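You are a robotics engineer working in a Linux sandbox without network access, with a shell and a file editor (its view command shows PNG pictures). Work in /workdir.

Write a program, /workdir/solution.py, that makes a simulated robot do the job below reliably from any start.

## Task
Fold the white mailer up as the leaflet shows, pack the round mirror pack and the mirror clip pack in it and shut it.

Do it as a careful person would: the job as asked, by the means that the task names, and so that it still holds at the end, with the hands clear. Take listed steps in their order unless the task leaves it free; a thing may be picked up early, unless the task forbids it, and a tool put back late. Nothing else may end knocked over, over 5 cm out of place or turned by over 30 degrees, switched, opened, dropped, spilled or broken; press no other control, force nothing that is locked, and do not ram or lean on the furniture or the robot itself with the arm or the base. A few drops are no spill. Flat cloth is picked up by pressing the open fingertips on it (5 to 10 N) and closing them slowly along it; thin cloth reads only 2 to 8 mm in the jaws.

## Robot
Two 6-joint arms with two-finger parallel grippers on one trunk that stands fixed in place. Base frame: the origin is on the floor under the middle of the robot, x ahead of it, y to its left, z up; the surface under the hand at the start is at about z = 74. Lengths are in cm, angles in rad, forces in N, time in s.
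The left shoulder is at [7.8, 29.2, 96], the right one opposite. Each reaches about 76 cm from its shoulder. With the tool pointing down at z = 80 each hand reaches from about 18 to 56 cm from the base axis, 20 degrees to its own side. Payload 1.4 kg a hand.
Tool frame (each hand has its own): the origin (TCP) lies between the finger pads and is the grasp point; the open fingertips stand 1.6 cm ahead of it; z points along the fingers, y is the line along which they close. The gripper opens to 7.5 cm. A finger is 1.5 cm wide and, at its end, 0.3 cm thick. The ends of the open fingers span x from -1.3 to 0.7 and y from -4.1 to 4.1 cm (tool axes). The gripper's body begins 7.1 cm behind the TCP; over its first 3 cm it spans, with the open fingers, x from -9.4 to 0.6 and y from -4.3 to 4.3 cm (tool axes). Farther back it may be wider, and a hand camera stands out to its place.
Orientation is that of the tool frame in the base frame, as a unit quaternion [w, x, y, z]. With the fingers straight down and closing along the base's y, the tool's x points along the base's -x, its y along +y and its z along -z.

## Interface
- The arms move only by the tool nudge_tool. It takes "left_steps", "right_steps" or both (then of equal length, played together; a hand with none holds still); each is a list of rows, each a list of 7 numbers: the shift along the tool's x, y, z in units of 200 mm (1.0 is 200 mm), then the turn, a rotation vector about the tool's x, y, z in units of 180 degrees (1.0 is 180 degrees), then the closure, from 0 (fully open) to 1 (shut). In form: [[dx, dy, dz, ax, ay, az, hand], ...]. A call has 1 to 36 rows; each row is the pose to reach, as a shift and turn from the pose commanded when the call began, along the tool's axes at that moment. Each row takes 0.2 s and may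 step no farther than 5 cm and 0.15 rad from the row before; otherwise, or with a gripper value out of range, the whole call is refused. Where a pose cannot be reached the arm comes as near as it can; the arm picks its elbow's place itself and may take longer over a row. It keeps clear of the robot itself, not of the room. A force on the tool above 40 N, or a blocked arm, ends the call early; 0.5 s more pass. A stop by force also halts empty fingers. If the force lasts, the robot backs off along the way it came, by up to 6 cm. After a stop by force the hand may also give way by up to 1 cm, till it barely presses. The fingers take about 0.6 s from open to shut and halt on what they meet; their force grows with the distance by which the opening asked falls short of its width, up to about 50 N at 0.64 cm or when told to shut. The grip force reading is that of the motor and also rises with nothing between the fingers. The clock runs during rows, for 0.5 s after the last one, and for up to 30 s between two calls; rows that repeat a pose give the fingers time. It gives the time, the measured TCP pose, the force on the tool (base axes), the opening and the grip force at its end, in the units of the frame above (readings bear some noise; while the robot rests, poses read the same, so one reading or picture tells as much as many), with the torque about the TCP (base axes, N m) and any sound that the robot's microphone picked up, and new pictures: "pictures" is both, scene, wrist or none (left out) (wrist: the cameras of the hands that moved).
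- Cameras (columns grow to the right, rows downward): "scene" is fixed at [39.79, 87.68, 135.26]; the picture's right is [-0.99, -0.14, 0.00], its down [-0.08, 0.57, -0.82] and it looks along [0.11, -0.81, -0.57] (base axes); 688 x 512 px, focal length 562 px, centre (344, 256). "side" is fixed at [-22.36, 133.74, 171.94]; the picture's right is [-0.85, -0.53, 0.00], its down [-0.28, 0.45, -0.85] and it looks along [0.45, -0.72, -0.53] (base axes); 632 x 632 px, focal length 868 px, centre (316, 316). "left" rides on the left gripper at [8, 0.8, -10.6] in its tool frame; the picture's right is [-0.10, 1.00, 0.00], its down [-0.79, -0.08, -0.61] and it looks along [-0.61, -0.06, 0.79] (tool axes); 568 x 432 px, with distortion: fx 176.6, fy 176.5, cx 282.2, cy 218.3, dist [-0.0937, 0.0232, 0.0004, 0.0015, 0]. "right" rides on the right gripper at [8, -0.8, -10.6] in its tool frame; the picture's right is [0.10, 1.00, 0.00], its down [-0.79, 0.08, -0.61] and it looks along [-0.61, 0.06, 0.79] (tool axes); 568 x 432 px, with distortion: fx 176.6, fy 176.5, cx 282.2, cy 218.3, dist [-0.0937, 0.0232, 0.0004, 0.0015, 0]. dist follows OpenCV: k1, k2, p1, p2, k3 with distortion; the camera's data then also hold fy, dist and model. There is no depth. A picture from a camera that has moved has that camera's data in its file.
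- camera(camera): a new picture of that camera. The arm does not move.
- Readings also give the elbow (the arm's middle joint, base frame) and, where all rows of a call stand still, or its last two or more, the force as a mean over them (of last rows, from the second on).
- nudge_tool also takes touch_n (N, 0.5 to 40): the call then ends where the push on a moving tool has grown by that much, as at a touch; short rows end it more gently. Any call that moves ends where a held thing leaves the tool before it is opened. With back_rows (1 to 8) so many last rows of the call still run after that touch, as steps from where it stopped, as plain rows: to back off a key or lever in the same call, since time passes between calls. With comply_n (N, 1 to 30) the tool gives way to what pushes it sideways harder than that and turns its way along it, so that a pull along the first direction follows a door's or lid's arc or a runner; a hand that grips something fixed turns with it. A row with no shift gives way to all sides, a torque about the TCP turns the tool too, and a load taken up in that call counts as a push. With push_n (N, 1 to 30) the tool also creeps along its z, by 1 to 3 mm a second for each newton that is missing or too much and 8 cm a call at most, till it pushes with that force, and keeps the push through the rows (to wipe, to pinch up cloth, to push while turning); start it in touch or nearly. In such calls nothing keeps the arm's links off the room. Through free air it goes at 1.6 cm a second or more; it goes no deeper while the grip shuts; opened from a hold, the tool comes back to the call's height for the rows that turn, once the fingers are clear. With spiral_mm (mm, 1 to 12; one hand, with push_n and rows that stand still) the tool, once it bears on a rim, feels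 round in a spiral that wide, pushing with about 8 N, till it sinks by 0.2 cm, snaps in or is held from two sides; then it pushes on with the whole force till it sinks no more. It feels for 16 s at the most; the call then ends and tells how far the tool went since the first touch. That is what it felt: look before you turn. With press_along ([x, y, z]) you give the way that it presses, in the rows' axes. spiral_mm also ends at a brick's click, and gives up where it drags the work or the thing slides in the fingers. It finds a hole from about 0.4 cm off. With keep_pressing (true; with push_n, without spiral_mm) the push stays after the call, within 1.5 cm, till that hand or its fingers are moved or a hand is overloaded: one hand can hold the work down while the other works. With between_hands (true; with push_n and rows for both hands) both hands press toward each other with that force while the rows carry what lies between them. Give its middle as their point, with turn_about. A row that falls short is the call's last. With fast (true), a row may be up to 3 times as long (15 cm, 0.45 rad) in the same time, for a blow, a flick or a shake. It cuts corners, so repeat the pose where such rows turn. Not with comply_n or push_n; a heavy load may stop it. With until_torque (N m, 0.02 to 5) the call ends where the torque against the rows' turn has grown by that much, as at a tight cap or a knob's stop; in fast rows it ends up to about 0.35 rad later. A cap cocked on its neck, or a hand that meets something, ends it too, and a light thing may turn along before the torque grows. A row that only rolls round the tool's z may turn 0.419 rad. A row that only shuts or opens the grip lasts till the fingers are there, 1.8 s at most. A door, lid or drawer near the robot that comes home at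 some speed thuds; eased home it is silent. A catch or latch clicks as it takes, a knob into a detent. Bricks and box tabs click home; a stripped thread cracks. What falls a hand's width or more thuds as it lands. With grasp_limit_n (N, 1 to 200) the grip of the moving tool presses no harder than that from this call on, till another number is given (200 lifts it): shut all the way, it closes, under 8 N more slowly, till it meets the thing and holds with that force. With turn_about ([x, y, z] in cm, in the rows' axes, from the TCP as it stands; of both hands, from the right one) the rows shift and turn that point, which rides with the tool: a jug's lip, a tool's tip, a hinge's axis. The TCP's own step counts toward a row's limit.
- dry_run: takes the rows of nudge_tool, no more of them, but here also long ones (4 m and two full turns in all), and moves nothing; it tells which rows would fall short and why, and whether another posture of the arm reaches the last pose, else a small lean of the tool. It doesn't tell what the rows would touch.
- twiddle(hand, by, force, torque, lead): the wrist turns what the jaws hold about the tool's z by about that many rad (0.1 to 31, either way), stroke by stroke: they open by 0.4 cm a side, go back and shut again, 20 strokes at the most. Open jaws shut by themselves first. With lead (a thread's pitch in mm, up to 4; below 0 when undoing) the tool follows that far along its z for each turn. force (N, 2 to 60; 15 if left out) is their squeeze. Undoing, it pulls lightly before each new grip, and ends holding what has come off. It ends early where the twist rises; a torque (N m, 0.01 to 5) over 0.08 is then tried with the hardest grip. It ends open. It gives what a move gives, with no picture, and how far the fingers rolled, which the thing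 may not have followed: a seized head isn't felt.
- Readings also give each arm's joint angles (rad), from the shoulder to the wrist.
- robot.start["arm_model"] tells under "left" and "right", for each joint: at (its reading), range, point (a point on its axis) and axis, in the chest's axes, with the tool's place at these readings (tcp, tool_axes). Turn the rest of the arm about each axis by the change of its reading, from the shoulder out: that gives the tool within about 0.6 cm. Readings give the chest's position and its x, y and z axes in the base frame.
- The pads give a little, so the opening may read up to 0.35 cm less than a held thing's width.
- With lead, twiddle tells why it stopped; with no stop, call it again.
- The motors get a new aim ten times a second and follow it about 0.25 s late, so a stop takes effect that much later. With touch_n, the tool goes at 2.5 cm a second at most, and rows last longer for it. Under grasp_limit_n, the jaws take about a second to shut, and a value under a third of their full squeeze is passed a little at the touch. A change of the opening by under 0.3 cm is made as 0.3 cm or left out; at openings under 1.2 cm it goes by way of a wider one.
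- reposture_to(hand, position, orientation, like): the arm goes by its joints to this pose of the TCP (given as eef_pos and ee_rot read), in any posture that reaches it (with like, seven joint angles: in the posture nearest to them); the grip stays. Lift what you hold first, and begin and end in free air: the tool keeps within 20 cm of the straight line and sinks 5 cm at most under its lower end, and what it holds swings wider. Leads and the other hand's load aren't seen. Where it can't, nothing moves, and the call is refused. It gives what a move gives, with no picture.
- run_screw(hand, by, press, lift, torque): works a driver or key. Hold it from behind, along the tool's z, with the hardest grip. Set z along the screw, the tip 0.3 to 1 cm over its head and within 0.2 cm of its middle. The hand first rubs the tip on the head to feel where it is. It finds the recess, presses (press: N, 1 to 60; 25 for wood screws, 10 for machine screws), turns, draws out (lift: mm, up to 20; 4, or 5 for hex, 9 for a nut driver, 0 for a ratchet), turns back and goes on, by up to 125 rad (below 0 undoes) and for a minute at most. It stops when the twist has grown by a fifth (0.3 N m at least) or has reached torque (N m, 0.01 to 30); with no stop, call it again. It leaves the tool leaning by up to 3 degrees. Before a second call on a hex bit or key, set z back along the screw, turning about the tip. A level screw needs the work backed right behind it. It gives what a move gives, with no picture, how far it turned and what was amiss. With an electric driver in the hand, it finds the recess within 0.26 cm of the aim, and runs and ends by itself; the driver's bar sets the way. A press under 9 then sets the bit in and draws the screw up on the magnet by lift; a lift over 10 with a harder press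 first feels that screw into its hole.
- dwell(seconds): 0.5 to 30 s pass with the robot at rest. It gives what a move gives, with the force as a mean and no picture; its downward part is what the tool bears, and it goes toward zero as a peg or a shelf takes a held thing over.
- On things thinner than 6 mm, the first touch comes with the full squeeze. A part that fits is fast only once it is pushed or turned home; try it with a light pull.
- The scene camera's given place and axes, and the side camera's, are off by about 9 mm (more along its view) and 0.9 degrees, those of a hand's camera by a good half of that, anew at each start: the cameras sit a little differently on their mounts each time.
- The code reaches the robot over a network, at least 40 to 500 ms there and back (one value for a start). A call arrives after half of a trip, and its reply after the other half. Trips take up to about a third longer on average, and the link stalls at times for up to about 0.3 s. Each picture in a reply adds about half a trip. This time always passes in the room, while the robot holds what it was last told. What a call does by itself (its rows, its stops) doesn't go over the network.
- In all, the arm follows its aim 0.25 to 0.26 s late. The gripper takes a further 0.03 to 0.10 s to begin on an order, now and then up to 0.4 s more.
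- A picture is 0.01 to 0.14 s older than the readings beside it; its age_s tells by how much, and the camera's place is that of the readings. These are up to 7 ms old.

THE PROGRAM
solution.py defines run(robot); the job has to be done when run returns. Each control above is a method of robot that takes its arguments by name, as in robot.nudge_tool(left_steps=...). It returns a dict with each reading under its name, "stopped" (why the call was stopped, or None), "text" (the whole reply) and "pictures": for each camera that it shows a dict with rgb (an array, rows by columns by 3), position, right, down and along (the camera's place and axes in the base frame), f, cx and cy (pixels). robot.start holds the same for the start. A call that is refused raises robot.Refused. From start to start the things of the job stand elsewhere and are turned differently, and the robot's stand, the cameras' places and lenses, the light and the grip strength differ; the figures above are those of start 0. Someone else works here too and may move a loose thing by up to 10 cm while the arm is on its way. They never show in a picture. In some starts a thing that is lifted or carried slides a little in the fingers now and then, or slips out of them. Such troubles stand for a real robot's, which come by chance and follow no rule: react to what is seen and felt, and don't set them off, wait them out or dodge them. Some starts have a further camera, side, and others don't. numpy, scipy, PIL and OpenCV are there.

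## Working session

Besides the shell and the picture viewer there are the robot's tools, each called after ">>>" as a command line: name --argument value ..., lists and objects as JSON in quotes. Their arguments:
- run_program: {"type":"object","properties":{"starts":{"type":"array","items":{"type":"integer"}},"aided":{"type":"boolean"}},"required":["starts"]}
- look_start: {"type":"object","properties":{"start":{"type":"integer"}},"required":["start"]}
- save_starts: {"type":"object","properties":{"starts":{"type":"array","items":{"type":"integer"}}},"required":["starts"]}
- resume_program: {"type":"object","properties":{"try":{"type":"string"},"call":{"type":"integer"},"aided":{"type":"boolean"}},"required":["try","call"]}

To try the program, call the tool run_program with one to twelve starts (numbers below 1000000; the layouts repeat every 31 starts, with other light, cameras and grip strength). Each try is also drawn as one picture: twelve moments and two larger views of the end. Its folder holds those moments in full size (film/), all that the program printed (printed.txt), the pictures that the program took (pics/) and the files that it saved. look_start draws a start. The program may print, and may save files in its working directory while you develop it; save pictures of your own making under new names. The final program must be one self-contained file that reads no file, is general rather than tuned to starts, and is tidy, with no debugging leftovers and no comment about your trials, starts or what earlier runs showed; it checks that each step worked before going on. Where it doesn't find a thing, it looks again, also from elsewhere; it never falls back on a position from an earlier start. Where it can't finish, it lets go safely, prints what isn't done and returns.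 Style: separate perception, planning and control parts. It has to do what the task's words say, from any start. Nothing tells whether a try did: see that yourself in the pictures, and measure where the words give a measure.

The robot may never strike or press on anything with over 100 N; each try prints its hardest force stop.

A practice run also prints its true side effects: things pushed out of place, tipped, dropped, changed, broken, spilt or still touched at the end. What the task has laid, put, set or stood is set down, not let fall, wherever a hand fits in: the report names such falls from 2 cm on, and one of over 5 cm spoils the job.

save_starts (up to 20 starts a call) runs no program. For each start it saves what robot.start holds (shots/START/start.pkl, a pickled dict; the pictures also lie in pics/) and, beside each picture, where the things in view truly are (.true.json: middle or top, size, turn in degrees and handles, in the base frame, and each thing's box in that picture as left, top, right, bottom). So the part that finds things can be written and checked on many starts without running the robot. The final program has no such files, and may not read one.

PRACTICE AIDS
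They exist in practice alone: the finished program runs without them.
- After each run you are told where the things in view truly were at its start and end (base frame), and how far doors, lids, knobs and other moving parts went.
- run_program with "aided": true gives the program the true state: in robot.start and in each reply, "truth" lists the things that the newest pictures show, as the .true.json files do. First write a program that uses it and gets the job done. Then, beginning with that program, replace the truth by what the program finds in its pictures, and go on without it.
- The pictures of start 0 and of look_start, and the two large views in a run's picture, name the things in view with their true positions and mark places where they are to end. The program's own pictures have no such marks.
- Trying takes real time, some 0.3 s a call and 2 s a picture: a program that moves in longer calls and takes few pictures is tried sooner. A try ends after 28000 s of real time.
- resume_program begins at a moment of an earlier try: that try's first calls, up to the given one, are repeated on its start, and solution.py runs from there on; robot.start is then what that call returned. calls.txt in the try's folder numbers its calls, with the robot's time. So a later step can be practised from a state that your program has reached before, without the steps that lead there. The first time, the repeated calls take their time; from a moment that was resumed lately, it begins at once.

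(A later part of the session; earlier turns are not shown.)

View /workdir/v/m.png

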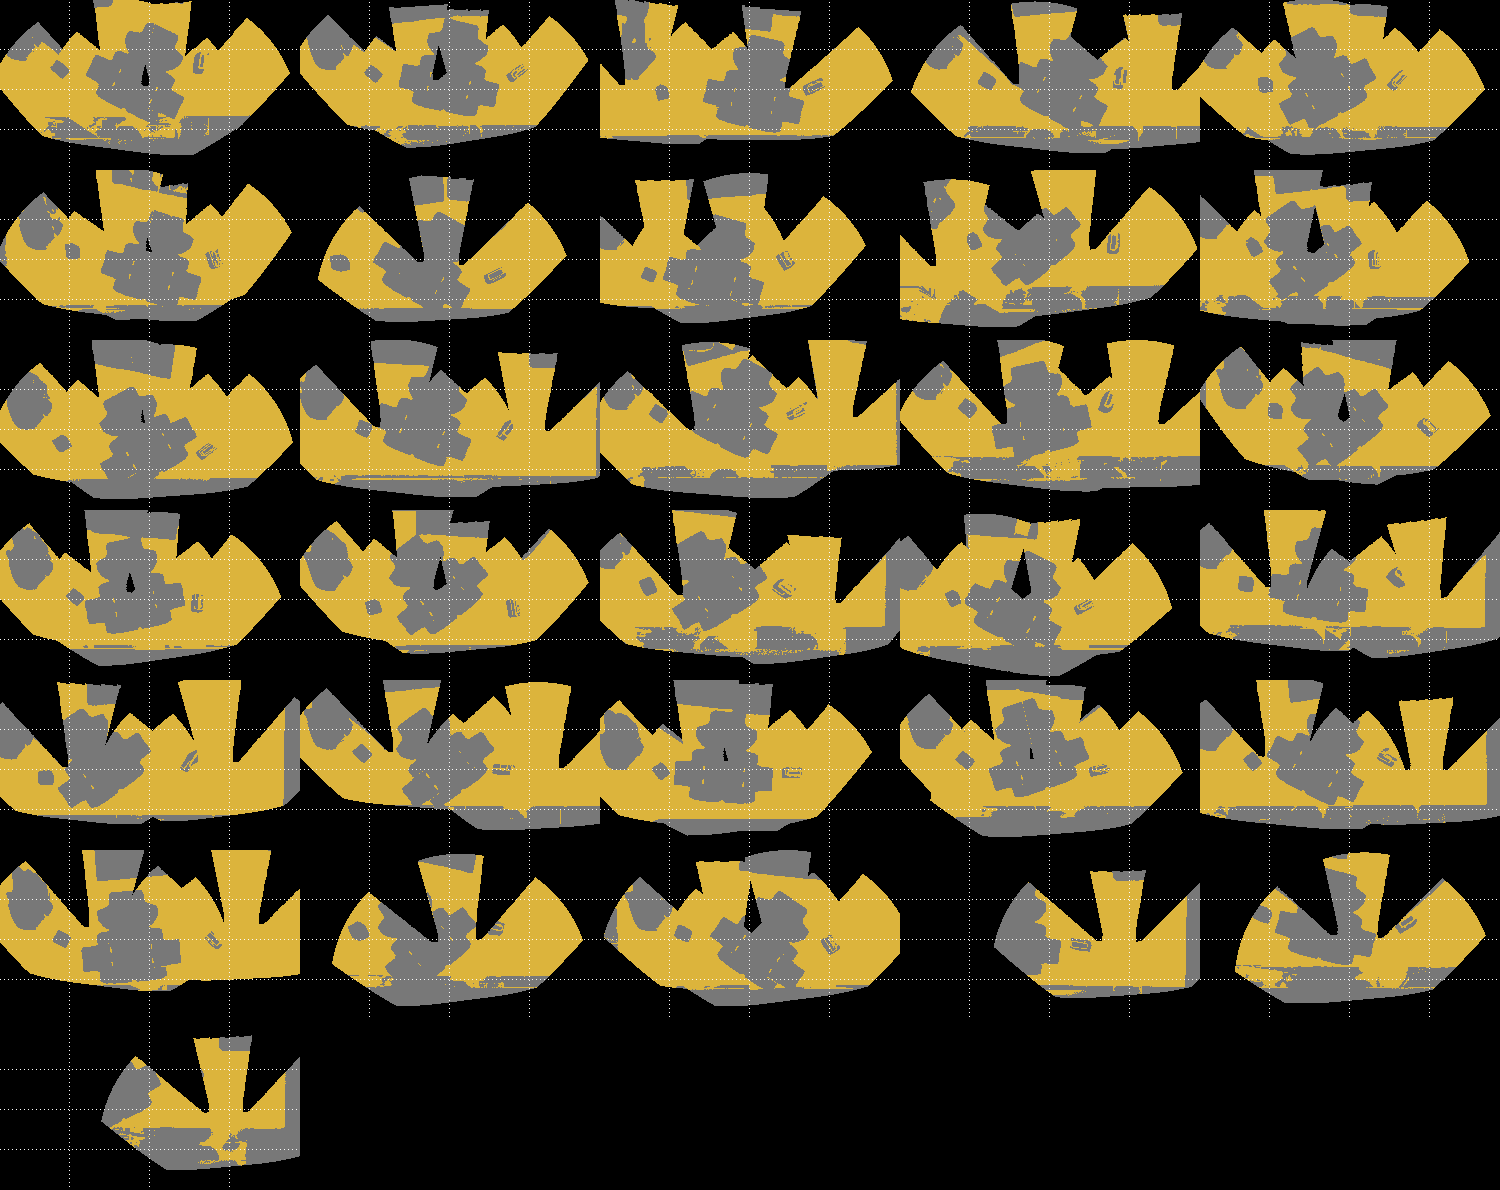

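```bash
cd /workdir && cat ctl.py && cat geo.py
```

```text
from vis import *
def rod(a,t):
    K=np.array([[0,-a[2],a[1]],[a[2],0,-a[0]],[-a[1],a[0],0]]); return np.eye(3)+np.sin(t)*K+(1-np.cos(t))*K@K
def rv(v):
    t=np.sqrt(v[0]**2+v[1]**2+v[2]**2); return rod(np.asarray(v)/t,t) if t>1e-12 else np.eye(3)
def log(R): return cv2.Rodrigues(np.ascontiguousarray(R))[0].ravel()
def X6(x): return T(rv(x[:3]),x[3:6])
def cross(a,b): return np.stack([a[...,1]*b[...,2]-a[...,2]*b[...,1],a[...,2]*b[...,0]-a[...,0]*b[...,2],a[...,0]*b[...,1]-a[...,1]*b[...,0]],-1)
BIAS=np.array([-.0008,.0025,.003,0,.001,0])
KP=np.array([80,80,80,10,10,10.])
SIG=np.r_[[.03]*6,[.008]*3,[.4]*3,[.002,.004,.004,.15,.15,.15],.002,.002,.008,.003]
class Arm:
    def __init__(s,m,chest):
        k=[0,1,3,4,5,6]
        s.q0=np.array(m['at'])[k]; s.rng=np.array(m['range'])[k]; s.pt=np.array(m['point'])[k]+chest
        s.ax=np.array(m['axis'])[k]; s.ax/=np.linalg.norm(s.ax,axis=1)[:,None]
        s.M=T(Rot.from_matrix(np.array(m['tool_axes']).T).as_matrix(),np.array(m['tcp'])+chest)
        s.x=np.zeros(22); s.mount=None
    def chain(s,q):
        R=np.eye(3); p=np.zeros(3); P=np.empty((6,3)); A=np.empty((6,3))
        for i in range(6):
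            P[i]=R@s.pt[i]+p; A[i]=R@s.ax[i]; R=R@rod(s.ax[i],q[i]-s.q0[i]); p=P[i]-R@s.pt[i]
        return T(R,p)@s.M,P,A
    def grav(s,q):
        M,P,A=s.chain(q); C=np.array([(P[2]+P[1])/2,(P[2]+P[3])/2,P[4],ap(M,[-4.4,0,-11])]); m=np.array([1.2,1.2,.8,1.])
        return np.array([(m[f:]*.0981)@(cross(C[f:]-P[j],np.array([0,0,-1.]))@A[j]) for j,f in ((1,0),(2,1),(3,2),(4,3))])
    def true(s,q,x=None,full=False,g=None):
        x=s.x if x is None else x; d=x[:6].copy(); d[1:5]+=x[18:22]*(s.grav(q) if g is None else g)
        M,P,A=s.chain(q+d); M=X6(x[12:18])@M
        return (M,P,A) if full else M
    def cam(s,q,x=None,g=None):
        x=s.x if x is None else x; return s.true(q,x,g=g)@s.mount@X6(x[6:12])
    def ik(s,G,q,true=True,n=30):
        q=np.array(q,float); W=np.array([1,1,1,20,20,20.])
        for _ in range(n):
            M,P,A=s.true(q,full=True) if true else s.chain(q); e=np.r_[G[:3,3]-M[:3,3],log(G[:3,:3]@M[:3,:3].T)]*W
            if np.abs(e).max()<.004: break
            J=np.vstack([cross(A,M[:3,3]-P).T,A.T])*W[:,None]; d=np.linalg.solve(J.T@J+.5*np.eye(6),J.T@e); d*=min(1,.4/np.abs(d).max())
            q=np.clip(q+d,s.rng[:,0]+.04*true,s.rng[:,1]-.04*true)
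        return q,float(np.linalg.norm(e))
    def lag(s,q):
        M,P,A=s.chain(q); r=np.linalg.norm((P[3]-P[1])[:2])/100; r2=np.linalg.norm((P[3]-P[2])[:2])/100
        return np.array([.0068,.0075+.04*r,.002+.06*r2,.0145,.015,.013])
    def give(s,q,F,pt=TIP):
        M,P,A=s.chain(q); return (cross(A,ap(M,pt)-P)@F[:3]/100+(A@F[3:] if len(F)>3 else 0))/KP
class Bot2(Bot):
    def __init__(s,robot,state=None):
        s.r=robot; s.last=robot.start; s.f=open('log.txt','w'); s.n=0; s.hist=[]; s.dry=True
        if state is None:
            s.kin={h:Arm(robot.start['arm_model'][h],np.array(robot.start['chest position'])) for h in H}
            s.cmd={h:s.meas(h) for h in H}; s.grip={h:0. for h in H}; s.mem={'goal':{h:s.meas(h) for h in H},'F':{h:np.zeros(3) for h in H}}
            for h in H: s.kin[h].mount=inv(s.meas(h))@campose(robot.start['pictures'][h])
        else:
            s.kin,s.cmd,s.grip,s.mem,s.n=pickle.load(open(state,'rb'))
        s.B=s.mem.get('B',np.eye(4)); global LAST; LAST=s
    def mark(s,name): s.mem['B']=s.B; Bot.mark(s,name)
    def q(s,h): return s.kin[h].ik(s.meas(h),Bot.q(s,h),true=False)[0]
    def pose(s,h): return s.kin[h].true(s.q(h))
    def tip(s,h,pt=TIP): return ap(inv(s.B)@s.pose(h),pt)
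    def go(s,left=None,right=None,step=3,turn=.1,hold=1,fresh=False,**kw):
        """waypoints: dict(p=,R=,g=,F=,pt=) in the box frame"""
        way={}
        for h,w in zip(H,(left,right)):
            if w is None: continue
            o=[(s.pose(h) if fresh else s.mem['goal'][h],s.grip[h],np.r_[s.mem['F'][h],0,0,0][:6],step,0)]
            for x in (w if isinstance(w,list) else [w]):
                M,g,F,_,_=o[-1]; L=inv(s.B)@M; pt=x.get('pt',TIP)
                o.append((s.B@at(x.get('p',ap(L,pt))+np.array(x.get('d',[0,0,0.])),x.get('R',L[:3,:3]),pt),x.get('g',g),np.r_[s.B[:3,:3]@x.get('F',np.zeros(3)),s.B[:3,:3]@x.get('M',np.zeros(3))],x.get('v',step),x.get('n',0)))
            way[h]=o
        n=max(len(w) for w in way.values())
        for w in way.values(): w+=[w[-1]]*(n-len(w))
        pts={h:[] for h in way}
        for i in range(1,n):
            m=1
            for w in way.values():
                A,B=w[i-1][0],w[i][0]
                v=w[i][3]; m=max(m,w[i][4],np.linalg.norm(A[:3,3]-B[:3,3])/v,np.linalg.norm(log(A[:3,:3].T@B[:3,:3]))/min(turn,.08*v),np.linalg.norm(w[i][2]-w[i-1][2])/(3*v))
            m=int(np.ceil(m-1e-6))
            for h,w in way.items():
                for j in range(1,m+1): u=j/m; pts[h].append((lerp(w[i-1][0],w[i][0],u),w[i-1][1]+(w[i][1]-w[i-1][1])*u,w[i-1][2]+(w[i][2]-w[i-1][2])*u,2/m if w[i][4] else 2))
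        rows={}; s.pts=pts
        for h in pts:
            K=s.kin[h]; q=s.q(h); ql=K.ik(way[h][0][0],q)[0]; gl=K.give(ql,way[h][0][2]); d=s.mem.setdefault('dir',{}).get(h,np.zeros(6)); rows[h]=[]
            for M,g,F,ease in pts[h]:
                q,e=K.ik(M,ql)
                if e>.1: s.log('UNREACHABLE',h,ap(inv(s.B)@M,TIP),q,e); raise RuntimeError('unreachable')
                gv=K.give(q,F); dq=q-ql+.1*(gv-gl); d=d+np.clip(np.where(np.abs(dq)>.0003*ease,np.sign(dq),d)-d,-ease,ease); ql=q; gl=gv
                rows[h].append((K.chain(np.clip(q+d*K.lag(q)+gv-BIAS,K.rng[:,0]+.01,K.rng[:,1]-.01))[0],g))
            s.mem['dir'][h]=d; s.mem.setdefault('fq',{})[h]=q
        out={h:[] for h in rows}
        for i in range(len(next(iter(rows.values())))):
            pv={h:rows[h][i-1][0] if i else s.cmd[h] for h in rows}
            m=int(np.ceil(max(max(np.linalg.norm(pv[h][:3,3]-rows[h][i][0][:3,3])/4.9,np.linalg.norm(log(pv[h][:3,:3].T@rows[h][i][0][:3,:3]))/.145,.1) for h in rows)))
            for h in rows: out[h]+=[(lerp(pv[h],rows[h][i][0],j/m,np.zeros(3)),rows[h][i][1]) for j in range(1,m+1)]
        for h in out: out[h]+=[out[h][-1]]*hold
        N=len(next(iter(out.values())))
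        for a in range(0,N,36):
            k={}
            for h in out:
                I=inv(s.cmd[h]); k[h+'_steps']=[[*map(float,(I@M)[:3,3]/20),*map(float,log((I@M)[:3,:3])/np.pi),float(np.clip(g,0,1))] for M,g in out[h][a:a+36]]
            if s.dry and 'fall short' in s.call('dry_run',**k)['text']: raise RuntimeError('short')
            r=s.call('nudge_tool',**k,**kw)
            for h in out: s.cmd[h],s.grip[h]=out[h][min(a+35,N-1)]
            if r['stopped']:
                for h in out: s.cmd[h]=s.meas(h); s.mem['goal'][h]=s.pose(h); s.mem['F'][h]=np.zeros(3)
                raise RuntimeError('stopped')
        for h in out: s.mem['goal'][h]=pts[h][-1][0]; s.mem['F'][h]=pts[h][-1][2]
        return r
    def state(s,h,tag=''):
        I=inv(s.B); G=s.mem['goal'][h]; M=s.pose(h)
        s.log(tag,s.n,h[0],'goal',ap(I@G,TIP),'err',ap(I@M,TIP)-ap(I@G,TIP),'rot',np.degrees(I[:3,:3]@log(M[:3,:3]@G[:3,:3].T)).round(1),'load',s.load(h).round(2),'open',s.last[h+'_opening'])
    def load(s,h):
        K=s.kin[h]; q=s.q(h); t=(K.ik(s.cmd[h],q,true=False)[0]-q-s.mem['dir'][h]*K.lag(q)+BIAS)*KP; M,P,A=K.chain(q)
        J=np.c_[cross(A,ap(M,TIP)-P)/100,A]; w=np.linalg.lstsq(np.r_[J/np.array([.2,.6,.5,.05,.05,.05])[:,None],np.diag([.1,.1,.1,2,2,2])],np.r_[t/np.array([.2,.6,.5,.05,.05,.05]),np.zeros(6)],rcond=None)[0]
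        return np.r_[s.B[:3,:3].T@w[:3],s.B[:3,:3].T@w[3:]]
    def calibrate(s,B):
        mask=np.zeros((432,568),np.uint8); mask[185:,150:420]=1; s.B=B; D=[]
        for h,sg in (('left',1),('right',-1)):
            o='right' if h=='left' else 'left'; s.B=T(p=[0,0,74])
            s.go(**{o:dict(p=[28,-sg*36,16],R=DOWN)}); s.B=B
            for p,yaw,az,tilt in [([0,8,13],0,0,0),([0,8,12],-70,-60,15),([3,0,7],-45,-45,30),([-4,2,7],30,-60,15),([5,14,7],50,0,20),([-2,16,7],-30,0,0),([-6,12,9],-90,-90,25),([8,6,9],0,-20,25)]:
                try: s.go(**{h:dict(p=np.array(p)*[1,sg,1],R=ori(sg*yaw,sg*az,tilt))})
                except RuntimeError: continue
                s.state(h); pic=s.call('camera',camera=h)['pictures'][h]; q=s.q(h)
                CB,ok,res,sc=fit_flat(pic,inv(s.kin[h].cam(q))@B,ranges=(25,14,8,4,3,3),mask=mask)
                if (np.abs(res)<1).sum()>70: D.append((h,q,inv(CB),s.kin[h].grav(q)))
        def res(x):
            o=[]; Bx=B@T(Rz(x[46]),[x[44],x[45],0])
            for h,q,BC,g in D:
                E=inv(s.kin[h].cam(q,x[:22] if h=='left' else x[22:44],g))@Bx@BC; o.append(np.r_[E[:3,3]/.08,log(E[:3,:3])/.005])
            return np.r_[np.ravel(o),x[:44]/np.r_[SIG,SIG],x[44:]/[.05,.05,.3]]
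        f=least_squares(res,np.zeros(47),loss='soft_l1',x_scale=np.r_[SIG,SIG,1,1,1]); s.kin['left'].x=f.x[:22]; s.kin['right'].x=f.x[22:44]
        s.B=B@T(Rz(f.x[46]),[f.x[44],f.x[45],0]); s.log('calib',len(D),np.abs(f.fun[:6*len(D)]).mean(),f.x[44:],f.x[6:12],f.x[28:34])
        for h in H: s.mem['goal'][h]=s.pose(h)
W=dict
def reframe(b,Bn,hands=H):
    b.B=Bn
def drag(b,Bn,pl=(0,8),pr=(0,-8),F=5):
    b.go(left=W(p=[*pl,8],R=ori(-30,-45,10),g=1),right=W(p=[*pr,8],R=ori(30,45,10),g=1))
    b.go(left=W(p=[*pl,1]),right=W(p=[*pr,1]))
    b.go(left=W(p=[*pl,.3],F=[0,0,-F]),right=W(p=[*pr,.3],F=[0,0,-F]),step=.7)
    D=inv(b.B)@Bn
    b.go(left=W(p=ap(D,[*pl,.3]),R=D[:3,:3]@ori(-30,-45,10),F=[0,0,-F]),right=W(p=ap(D,[*pr,.3]),R=D[:3,:3]@ori(30,45,10),F=[0,0,-F]),step=.7); b.state('left'); b.state('right')
    b.go(left=W(d=[0,0,2]),right=W(d=[0,0,2]),step=1)
    b.B=Bn; b.go(left=W(p=[0,9,10]),right=W(p=[0,-9,10])); locate(b)
def locate(b):
    mask=np.zeros((432,568),np.uint8); mask[185:,150:420]=1; o=[]
    for h in H:
        pic=b.call('camera',camera=h)['pictures'][h]; C=b.kin[h].cam(b.q(h))
        CB,ok,res,sc=fit_flat(pic,inv(C)@b.B,ranges=(30,14,8,4,3,3),mask=mask); D=inv(b.B)@C@CB; o.append([D[0,3],D[1,3],np.degrees(np.arctan2(D[1,0],D[0,0]))])
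    b.log('locate',np.array(o).ravel()); x,y,a=np.mean(o,0); b.B=b.B@T(Rz(a),[x,y,0]); b.log(' B',b.B[:2,3],np.degrees(np.arctan2(b.B[1,0],b.B[0,0])))
PIV={'left outer wall':(0,10.83),'right outer wall':(0,-10.83),'front wall':(-6.65,0),'back wall':(6.65,0)}
def tframe(b,cams=('side','scene'),tag=None,quiet=False):
    """true box frame and angles"""
    t=b.truth(cams); m=t.get('white mailer')
    if m is None: t.update(b.truth(('left','right'))); m=t['white mailer']
    A=[(0,0)]; P=[m['centre'][:2]]
    for k,v in PIV.items():
        if k in t: A.append(v); P.append(t[k]['pivot'][:2])
    a=np.radians(m['yaw']+90); A=np.array(A); P=np.array(P)
    if len(A)>2:
        a0=A-A.mean(0); p0=P-P.mean(0); a=np.arctan2((a0[:,0]*p0[:,1]-a0[:,1]*p0[:,0]).sum(),(a0*p0).sum())
    R=Rz(np.degrees(a)); c=P.mean(0)-R[:2,:2]@A.mean(0)
    b.ang={''.join(w[0] for w in k.split()):v['now'] for k,v in sorted(t.items()) if 'now' in v}
    if not quiet: b.log(tag or 'T',b.n,c.round(1),round(np.degrees(a),1),*(('tilt',m['tilt'],m['centre'][2]) if m['tilt'] else ()),' '.join(f'{k}={v:.0f}' for k,v in b.ang.items() if abs(v)>1.5))
    return T(R,[*c,74])
class Fake:
    """kinematics only: catches unreachable rows and python errors"""
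    class Refused(Exception): pass
    def __init__(s,ang={}): s.ang=ang; s.start=Fake.st
def _fake_call(s,name,**k):
    s.n+=1; return dict(text='',stopped=None,truth=[])
def fake(fn,ang={}):
    import collections; Fake.st=collections.defaultdict(lambda:7.)
    import builtins,sys
    Bot2.call=_fake_call; Bot2.meas=lambda s,h:s.cmd[h]; Bot2.force=lambda s,h:np.zeros(3); Bot2.snap=lambda *a,**k:None; Bot2.mark=lambda *a:None; Bot2.state=lambda *a,**k:None
    def q(s,h):
        Q=s.mem.setdefault('fq',{}); K=s.kin[h]; q0=Q.get(h,K.q0); Q[h]=K.ik(s.cmd[h],q0,true=False,n=60)[0]; return Q[h]
    Bot2.pose=lambda s,h:s.mem["goal"][h]; Bot2.q=q; Bot2.log=lambda s,*a: print(*a) if a and str(a[0]) in('UNREACHABLE','LOW') else None
    global FAKE; FAKE=ang; os.chdir("/workdir/v")
    try: fn(Fake()); print("fake ok")
    except RuntimeError:
        import traceback; print([(f.lineno,f.name) for f in traceback.extract_tb(sys.exc_info()[2])[1:]])
FAKE=None
_tf=tframe
def tframe(b,*a,**k):
    if FAKE is not None:
        import collections; b.ang=collections.defaultdict(float,FAKE); return b.B
    return _tf(b,*a,**k)
from ctl import *
def mirror(p): return [(x,-y) for x,y in p][::-1]
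def sym(p): return p+mirror(p)
EAR=[(6.95,10.5),(13.05,10.5),(12.85,14.2),(11.5,16.65),(7.4,16.65),(6.95,16.3)]
PAN={'base':(None,(0,0),(0,1,0),sym([(6.65,10.83),(-6.65,10.83)])),
 'fw':('base',(-6.65,0),(0,1,0),sym([(-6.65,10.5),(-13.3,10.5),(-13.3,1),(-12.5,.6)])),
 'bw':('base',(6.65,0),(0,-1,0),sym([(13.37,10.5),(6.65,10.5)])),
 'l':('bw',(13.37,0),(0,-1,0),sym([(26.32,9.72),(13.37,9.72)])),
 'tf':('l',(26.32,0),(0,-1,0),sym([(32.5,7),(31.8,8.4),(30.4,9.1),(26.32,9.1)]))}
for s,n in ((1,'l'),(-1,'r')):
    f=(lambda p:p) if s>0 else mirror
    PAN[n+'fe']=('fw',(0,10.5*s),(s,0,0),f([(-x,y) for x,y in EAR][::-1]))
    PAN[n+'be']=('bw',(0,10.5*s),(s,0,0),f(EAR))
    PAN[n+'lw']=('l',(0,9.72*s),(s,0,0),f([(13.75,9.72),(25.75,9.72),(23.7,15.35),(19,15.35),(17,14.1),(15.2,12.6),(14.2,11.3)]))
    PAN[n+'ow']=('base',(0,10.83*s),(s,0,0),f([(-6.75,10.83),(6.75,10.83),(6.75,17.53),(-6.75,17.53)]))
    PAN[n+'wt']=(n+'ow',(0,17.53*s),(s,0,0),f([(-6.35,17.53),(6.35,17.53),(6.35,18.21),(-6.35,18.21)]))
    PAN[n+'iw']=(n+'wt',(0,18.21*s),(s,0,0),f([(-6.35,18.21),(6.35,18.21),(6.1,24.65),(-6.1,24.65)]))
def frames(a):
    F={}
    for k,(par,h,ax,_) in PAN.items():
        R=rv(np.array(ax)*np.radians(a.get(k,0))); c=np.array([*h,.15]); F[k]=(F[par] if par else np.eye(4))@T(R,c-R@c)
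    return F
def hexa(a,b,n=(5,4,9)):
    """box a=(x0,x1,y0,y1,z) lofted to b"""
    o=[]
    for w in np.linspace(0,1,n[2]):
        c=np.array(a)*(1-w)+np.array(b)*w
        o+=[(x,y,c[4]) for x in np.linspace(c[0],c[1],n[0]) for y in np.linspace(c[2],c[3],n[1])]
    return np.array(o)
FING=hexa((-1.05,.45,0,.3,1.6),(-7,.7,0,2.6,-7.1),(7,3,18))
def gripper(h,g):
    w=3.75*(1-g); c=.8 if h=='left' else -.8
    cyl=np.array([(-4.4+3.2*np.cos(t),3.2*np.sin(t),z) for t in np.arange(0,6.28,.4) for z in np.arange(-10,-23,-1.5)])
    return {'f+':FING+[0,w,0],'f-':FING*[1,-1,1]-[0,w,0],'body':hexa((-9.4,.6,-4.3,4.3,-7.1),(-9.4,.6,-4.3,4.3,-10.1),(9,8,3)),'wrist':cyl,
      'cam':np.r_[hexa((7,10.5,c-1.4,c+1.4,-10),(7,10.5,c-1.4,c+1.4,-13.5),(3,3,3)),hexa((-2,8,-.7,.7,-12),(-2,8,-.7,.7,-13.5),(9,2,2))]}
def pdist(P,poly):
    A=np.array(poly); Bv=np.roll(A,-1,0)-A; d=P[:,None,:2]-A; t=np.clip((d*Bv).sum(2)/(Bv*Bv).sum(1),0,1); e=np.linalg.norm(d-t[...,None]*Bv,axis=2).min(1)
    c=((A[:,1]>P[:,None,1])!=(A[:,1]+Bv[:,1]>P[:,None,1]))&(d[...,0]<Bv[:,0]*d[...,1]/np.where(Bv[:,1]==0,1e-9,Bv[:,1])); e[c.sum(1)%2==1]=0
    return np.hypot(e,np.maximum(np.abs(P[:,2]-.15)-.15,0))
def near(h,M,g,a,lim=1.):
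    F=frames(a); o=[]
    for n,P in gripper(h,g).items():
        P=ap(M,P)
        if P[:,2].min()<lim: o.append(f'{n}:table={P[:,2].min():.1f}')
        for k in PAN:
            if k=='base' or (abs(F[k][2,2])>.999 and abs(F[k][2,3])<.05): continue
            d=pdist(ap(inv(F[k]),P),PAN[k][3]).min()
            if d<lim: o.append(f'{n}:{k}={d:.1f}')
    return ' '.join(o)
_st=None
def arms():
    global _st
    if _st is None:
        s=pickle.load(open('/workdir/shots/1/start.pkl','rb')); _st={h:Arm(s['arm_model'][h],np.array(s['chest position'])) for h in H}
    return _st
def reach(h,M,X=36,y=0,yaw=0):
    K=arms()[h]; G=T(Rz(yaw),[X,y,74])@M; best=None
    for r in (0,-1.3,1.3):
        q,e=K.ik(G,K.q0*[0,1,1,0,0,0]+[-.5 if h=='left' else .5,.5,0,.5,0,r],true=False,n=60)
        if best is None or e<best[1]-.01: best=(q,e)
    q,e=best; _,P,_=K.chain(q); m=np.minimum(q-K.rng[:,0],K.rng[:,1]-q)
    return f"{'OK' if e<.1 else 'NO%.1f'%e} q{np.degrees(q).round().astype(int)} ext{np.linalg.norm(P[3]-P[1]):.0f} m{np.degrees(m.min()):.0f}@{m.argmin()} wz{P[3][2]-74:.0f}"
def check(h,p,R,g,a,pt=TIP,X=36,lim=1.,tag=''):
    M=at(p,R,pt); print(tag,np.round(p,1),reach(h,M,X),'|',near(h,M,g,a,lim))
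def tool(z,y):
    z=np.array(z,float)/np.linalg.norm(z); y=np.array(y,float); y=y-z*(y@z); y/=np.linalg.norm(y); return np.c_[np.cross(y,z),y,z]
from scipy.spatial import cKDTree
_G={}
def cloud(K,h,M,g,q):
    k=(h,round(g,1))
    if k not in _G: G=gripper(h,k[1]); _G[k]=(np.vstack(list(G.values())),np.concatenate([[n]*len(v) for n,v in G.items()]))
    P,N=_G[k]; _,J,_=K.chain(q); u=J[4]-ap(M,[-4.35,0,-16.7]); u/=np.linalg.norm(u); L=np.r_[np.linspace(J[4],J[4]+3*u,3),np.linspace(J[4],J[3],4),np.linspace(J[3],J[2],10)]
    return np.r_[ap(M,P),L],np.r_[N,['link']*len(L)],np.r_[np.zeros(len(P)),[3.3]*len(L)]
def apart(b,M=None,g=None):
    M=M or b.cmd; g=g or b.grip
    c=[cloud(b.kin[h],h,M[h],g[h],b.kin[h].ik(M[h],b.mem.get('fq',{}).get(h,b.kin[h].q0),true=False)[0]) for h in H]
    D=np.linalg.norm(c[0][0][:,None]-c[1][0][None],axis=2)-c[0][2][:,None]-c[1][2][None]; i,j=np.unravel_index(D.argmin(),D.shape)
    return round(D.min(),1),str(c[0][1][i]),str(c[1][1][j])

def ikbest(h,G):
    K=arms()[h]; best=None
    for r in (0,-1.3,1.3):
        q,e=K.ik(G,K.q0*[0,1,1,0,0,0]+[-.5 if h=='left' else .5,.5,0,.5,0,r],true=False,n=60)
        if best is None or e<best[1]-.01: best=(q,e)
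    return best
def clash(K,h,G,g,q,B,a,lim=1.,skip=()):
    P,N,r=cloud(K,h,G,g,q); P=ap(inv(B),P); F=frames(a); o={}
    for k in PAN:
        if k=='base' or (abs(F[k][2,2])>.999 and abs(F[k][2,3])<.05): continue
        d=pdist(ap(inv(F[k]),P),PAN[k][3])-r
        for n in set(N[d<lim]):
            if n not in skip: o[f'{n}:{k}']=d[N==n].min()
    for n in set(N[P[:,2]-r<lim])-{'f+','f-'}: o[n+':table']=(P[:,2]-r)[N==n].min()
    W_=ap(B,P)
    if ((W_[:,0]-r<16.5)&(W_[:,2]-r<85)).any(): o['PLATE']=0
    return o
def chk(h,M,g,a,X=39,y=2,lim=1.,skip=()):
    B=T(p=[X,y,74]); G=B@M; K=arms()[h]; q,e=ikbest(h,G); m=np.minimum(q-K.rng[:,0],K.rng[:,1]-q); _,J,_=K.chain(q)
    if e>.1: return 'NO'
    return f"m{np.degrees(m.min()):.0f}@{m.argmin()}"+(' EXT' if np.linalg.norm(J[3]-J[1])>48.5 else '')+''.join(f' {k}={v:.1f}' for k,v in clash(K,h,G,g,q,B,a,lim,skip).items())
def touch(h,k,a,uv,R,g=1,parts=('f+','f-'),inner=False):
    """tip place at which the fingers just touch the outer (or inner) face of panel k"""
    F=frames(a)[k]; G=gripper(h,g); P=np.vstack([G[n] for n in parts]); p=ap(F,[*uv,0]); Q=ap(inv(F)@at(p,R),P)
    m=pdist(Q*[1,1,0]+[0,0,.15],PAN[k][3])<.05
    return p+F[:3,2]*((.3-Q[m,2].min()) if inner else -Q[m,2].max()) if m.any() else p
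```

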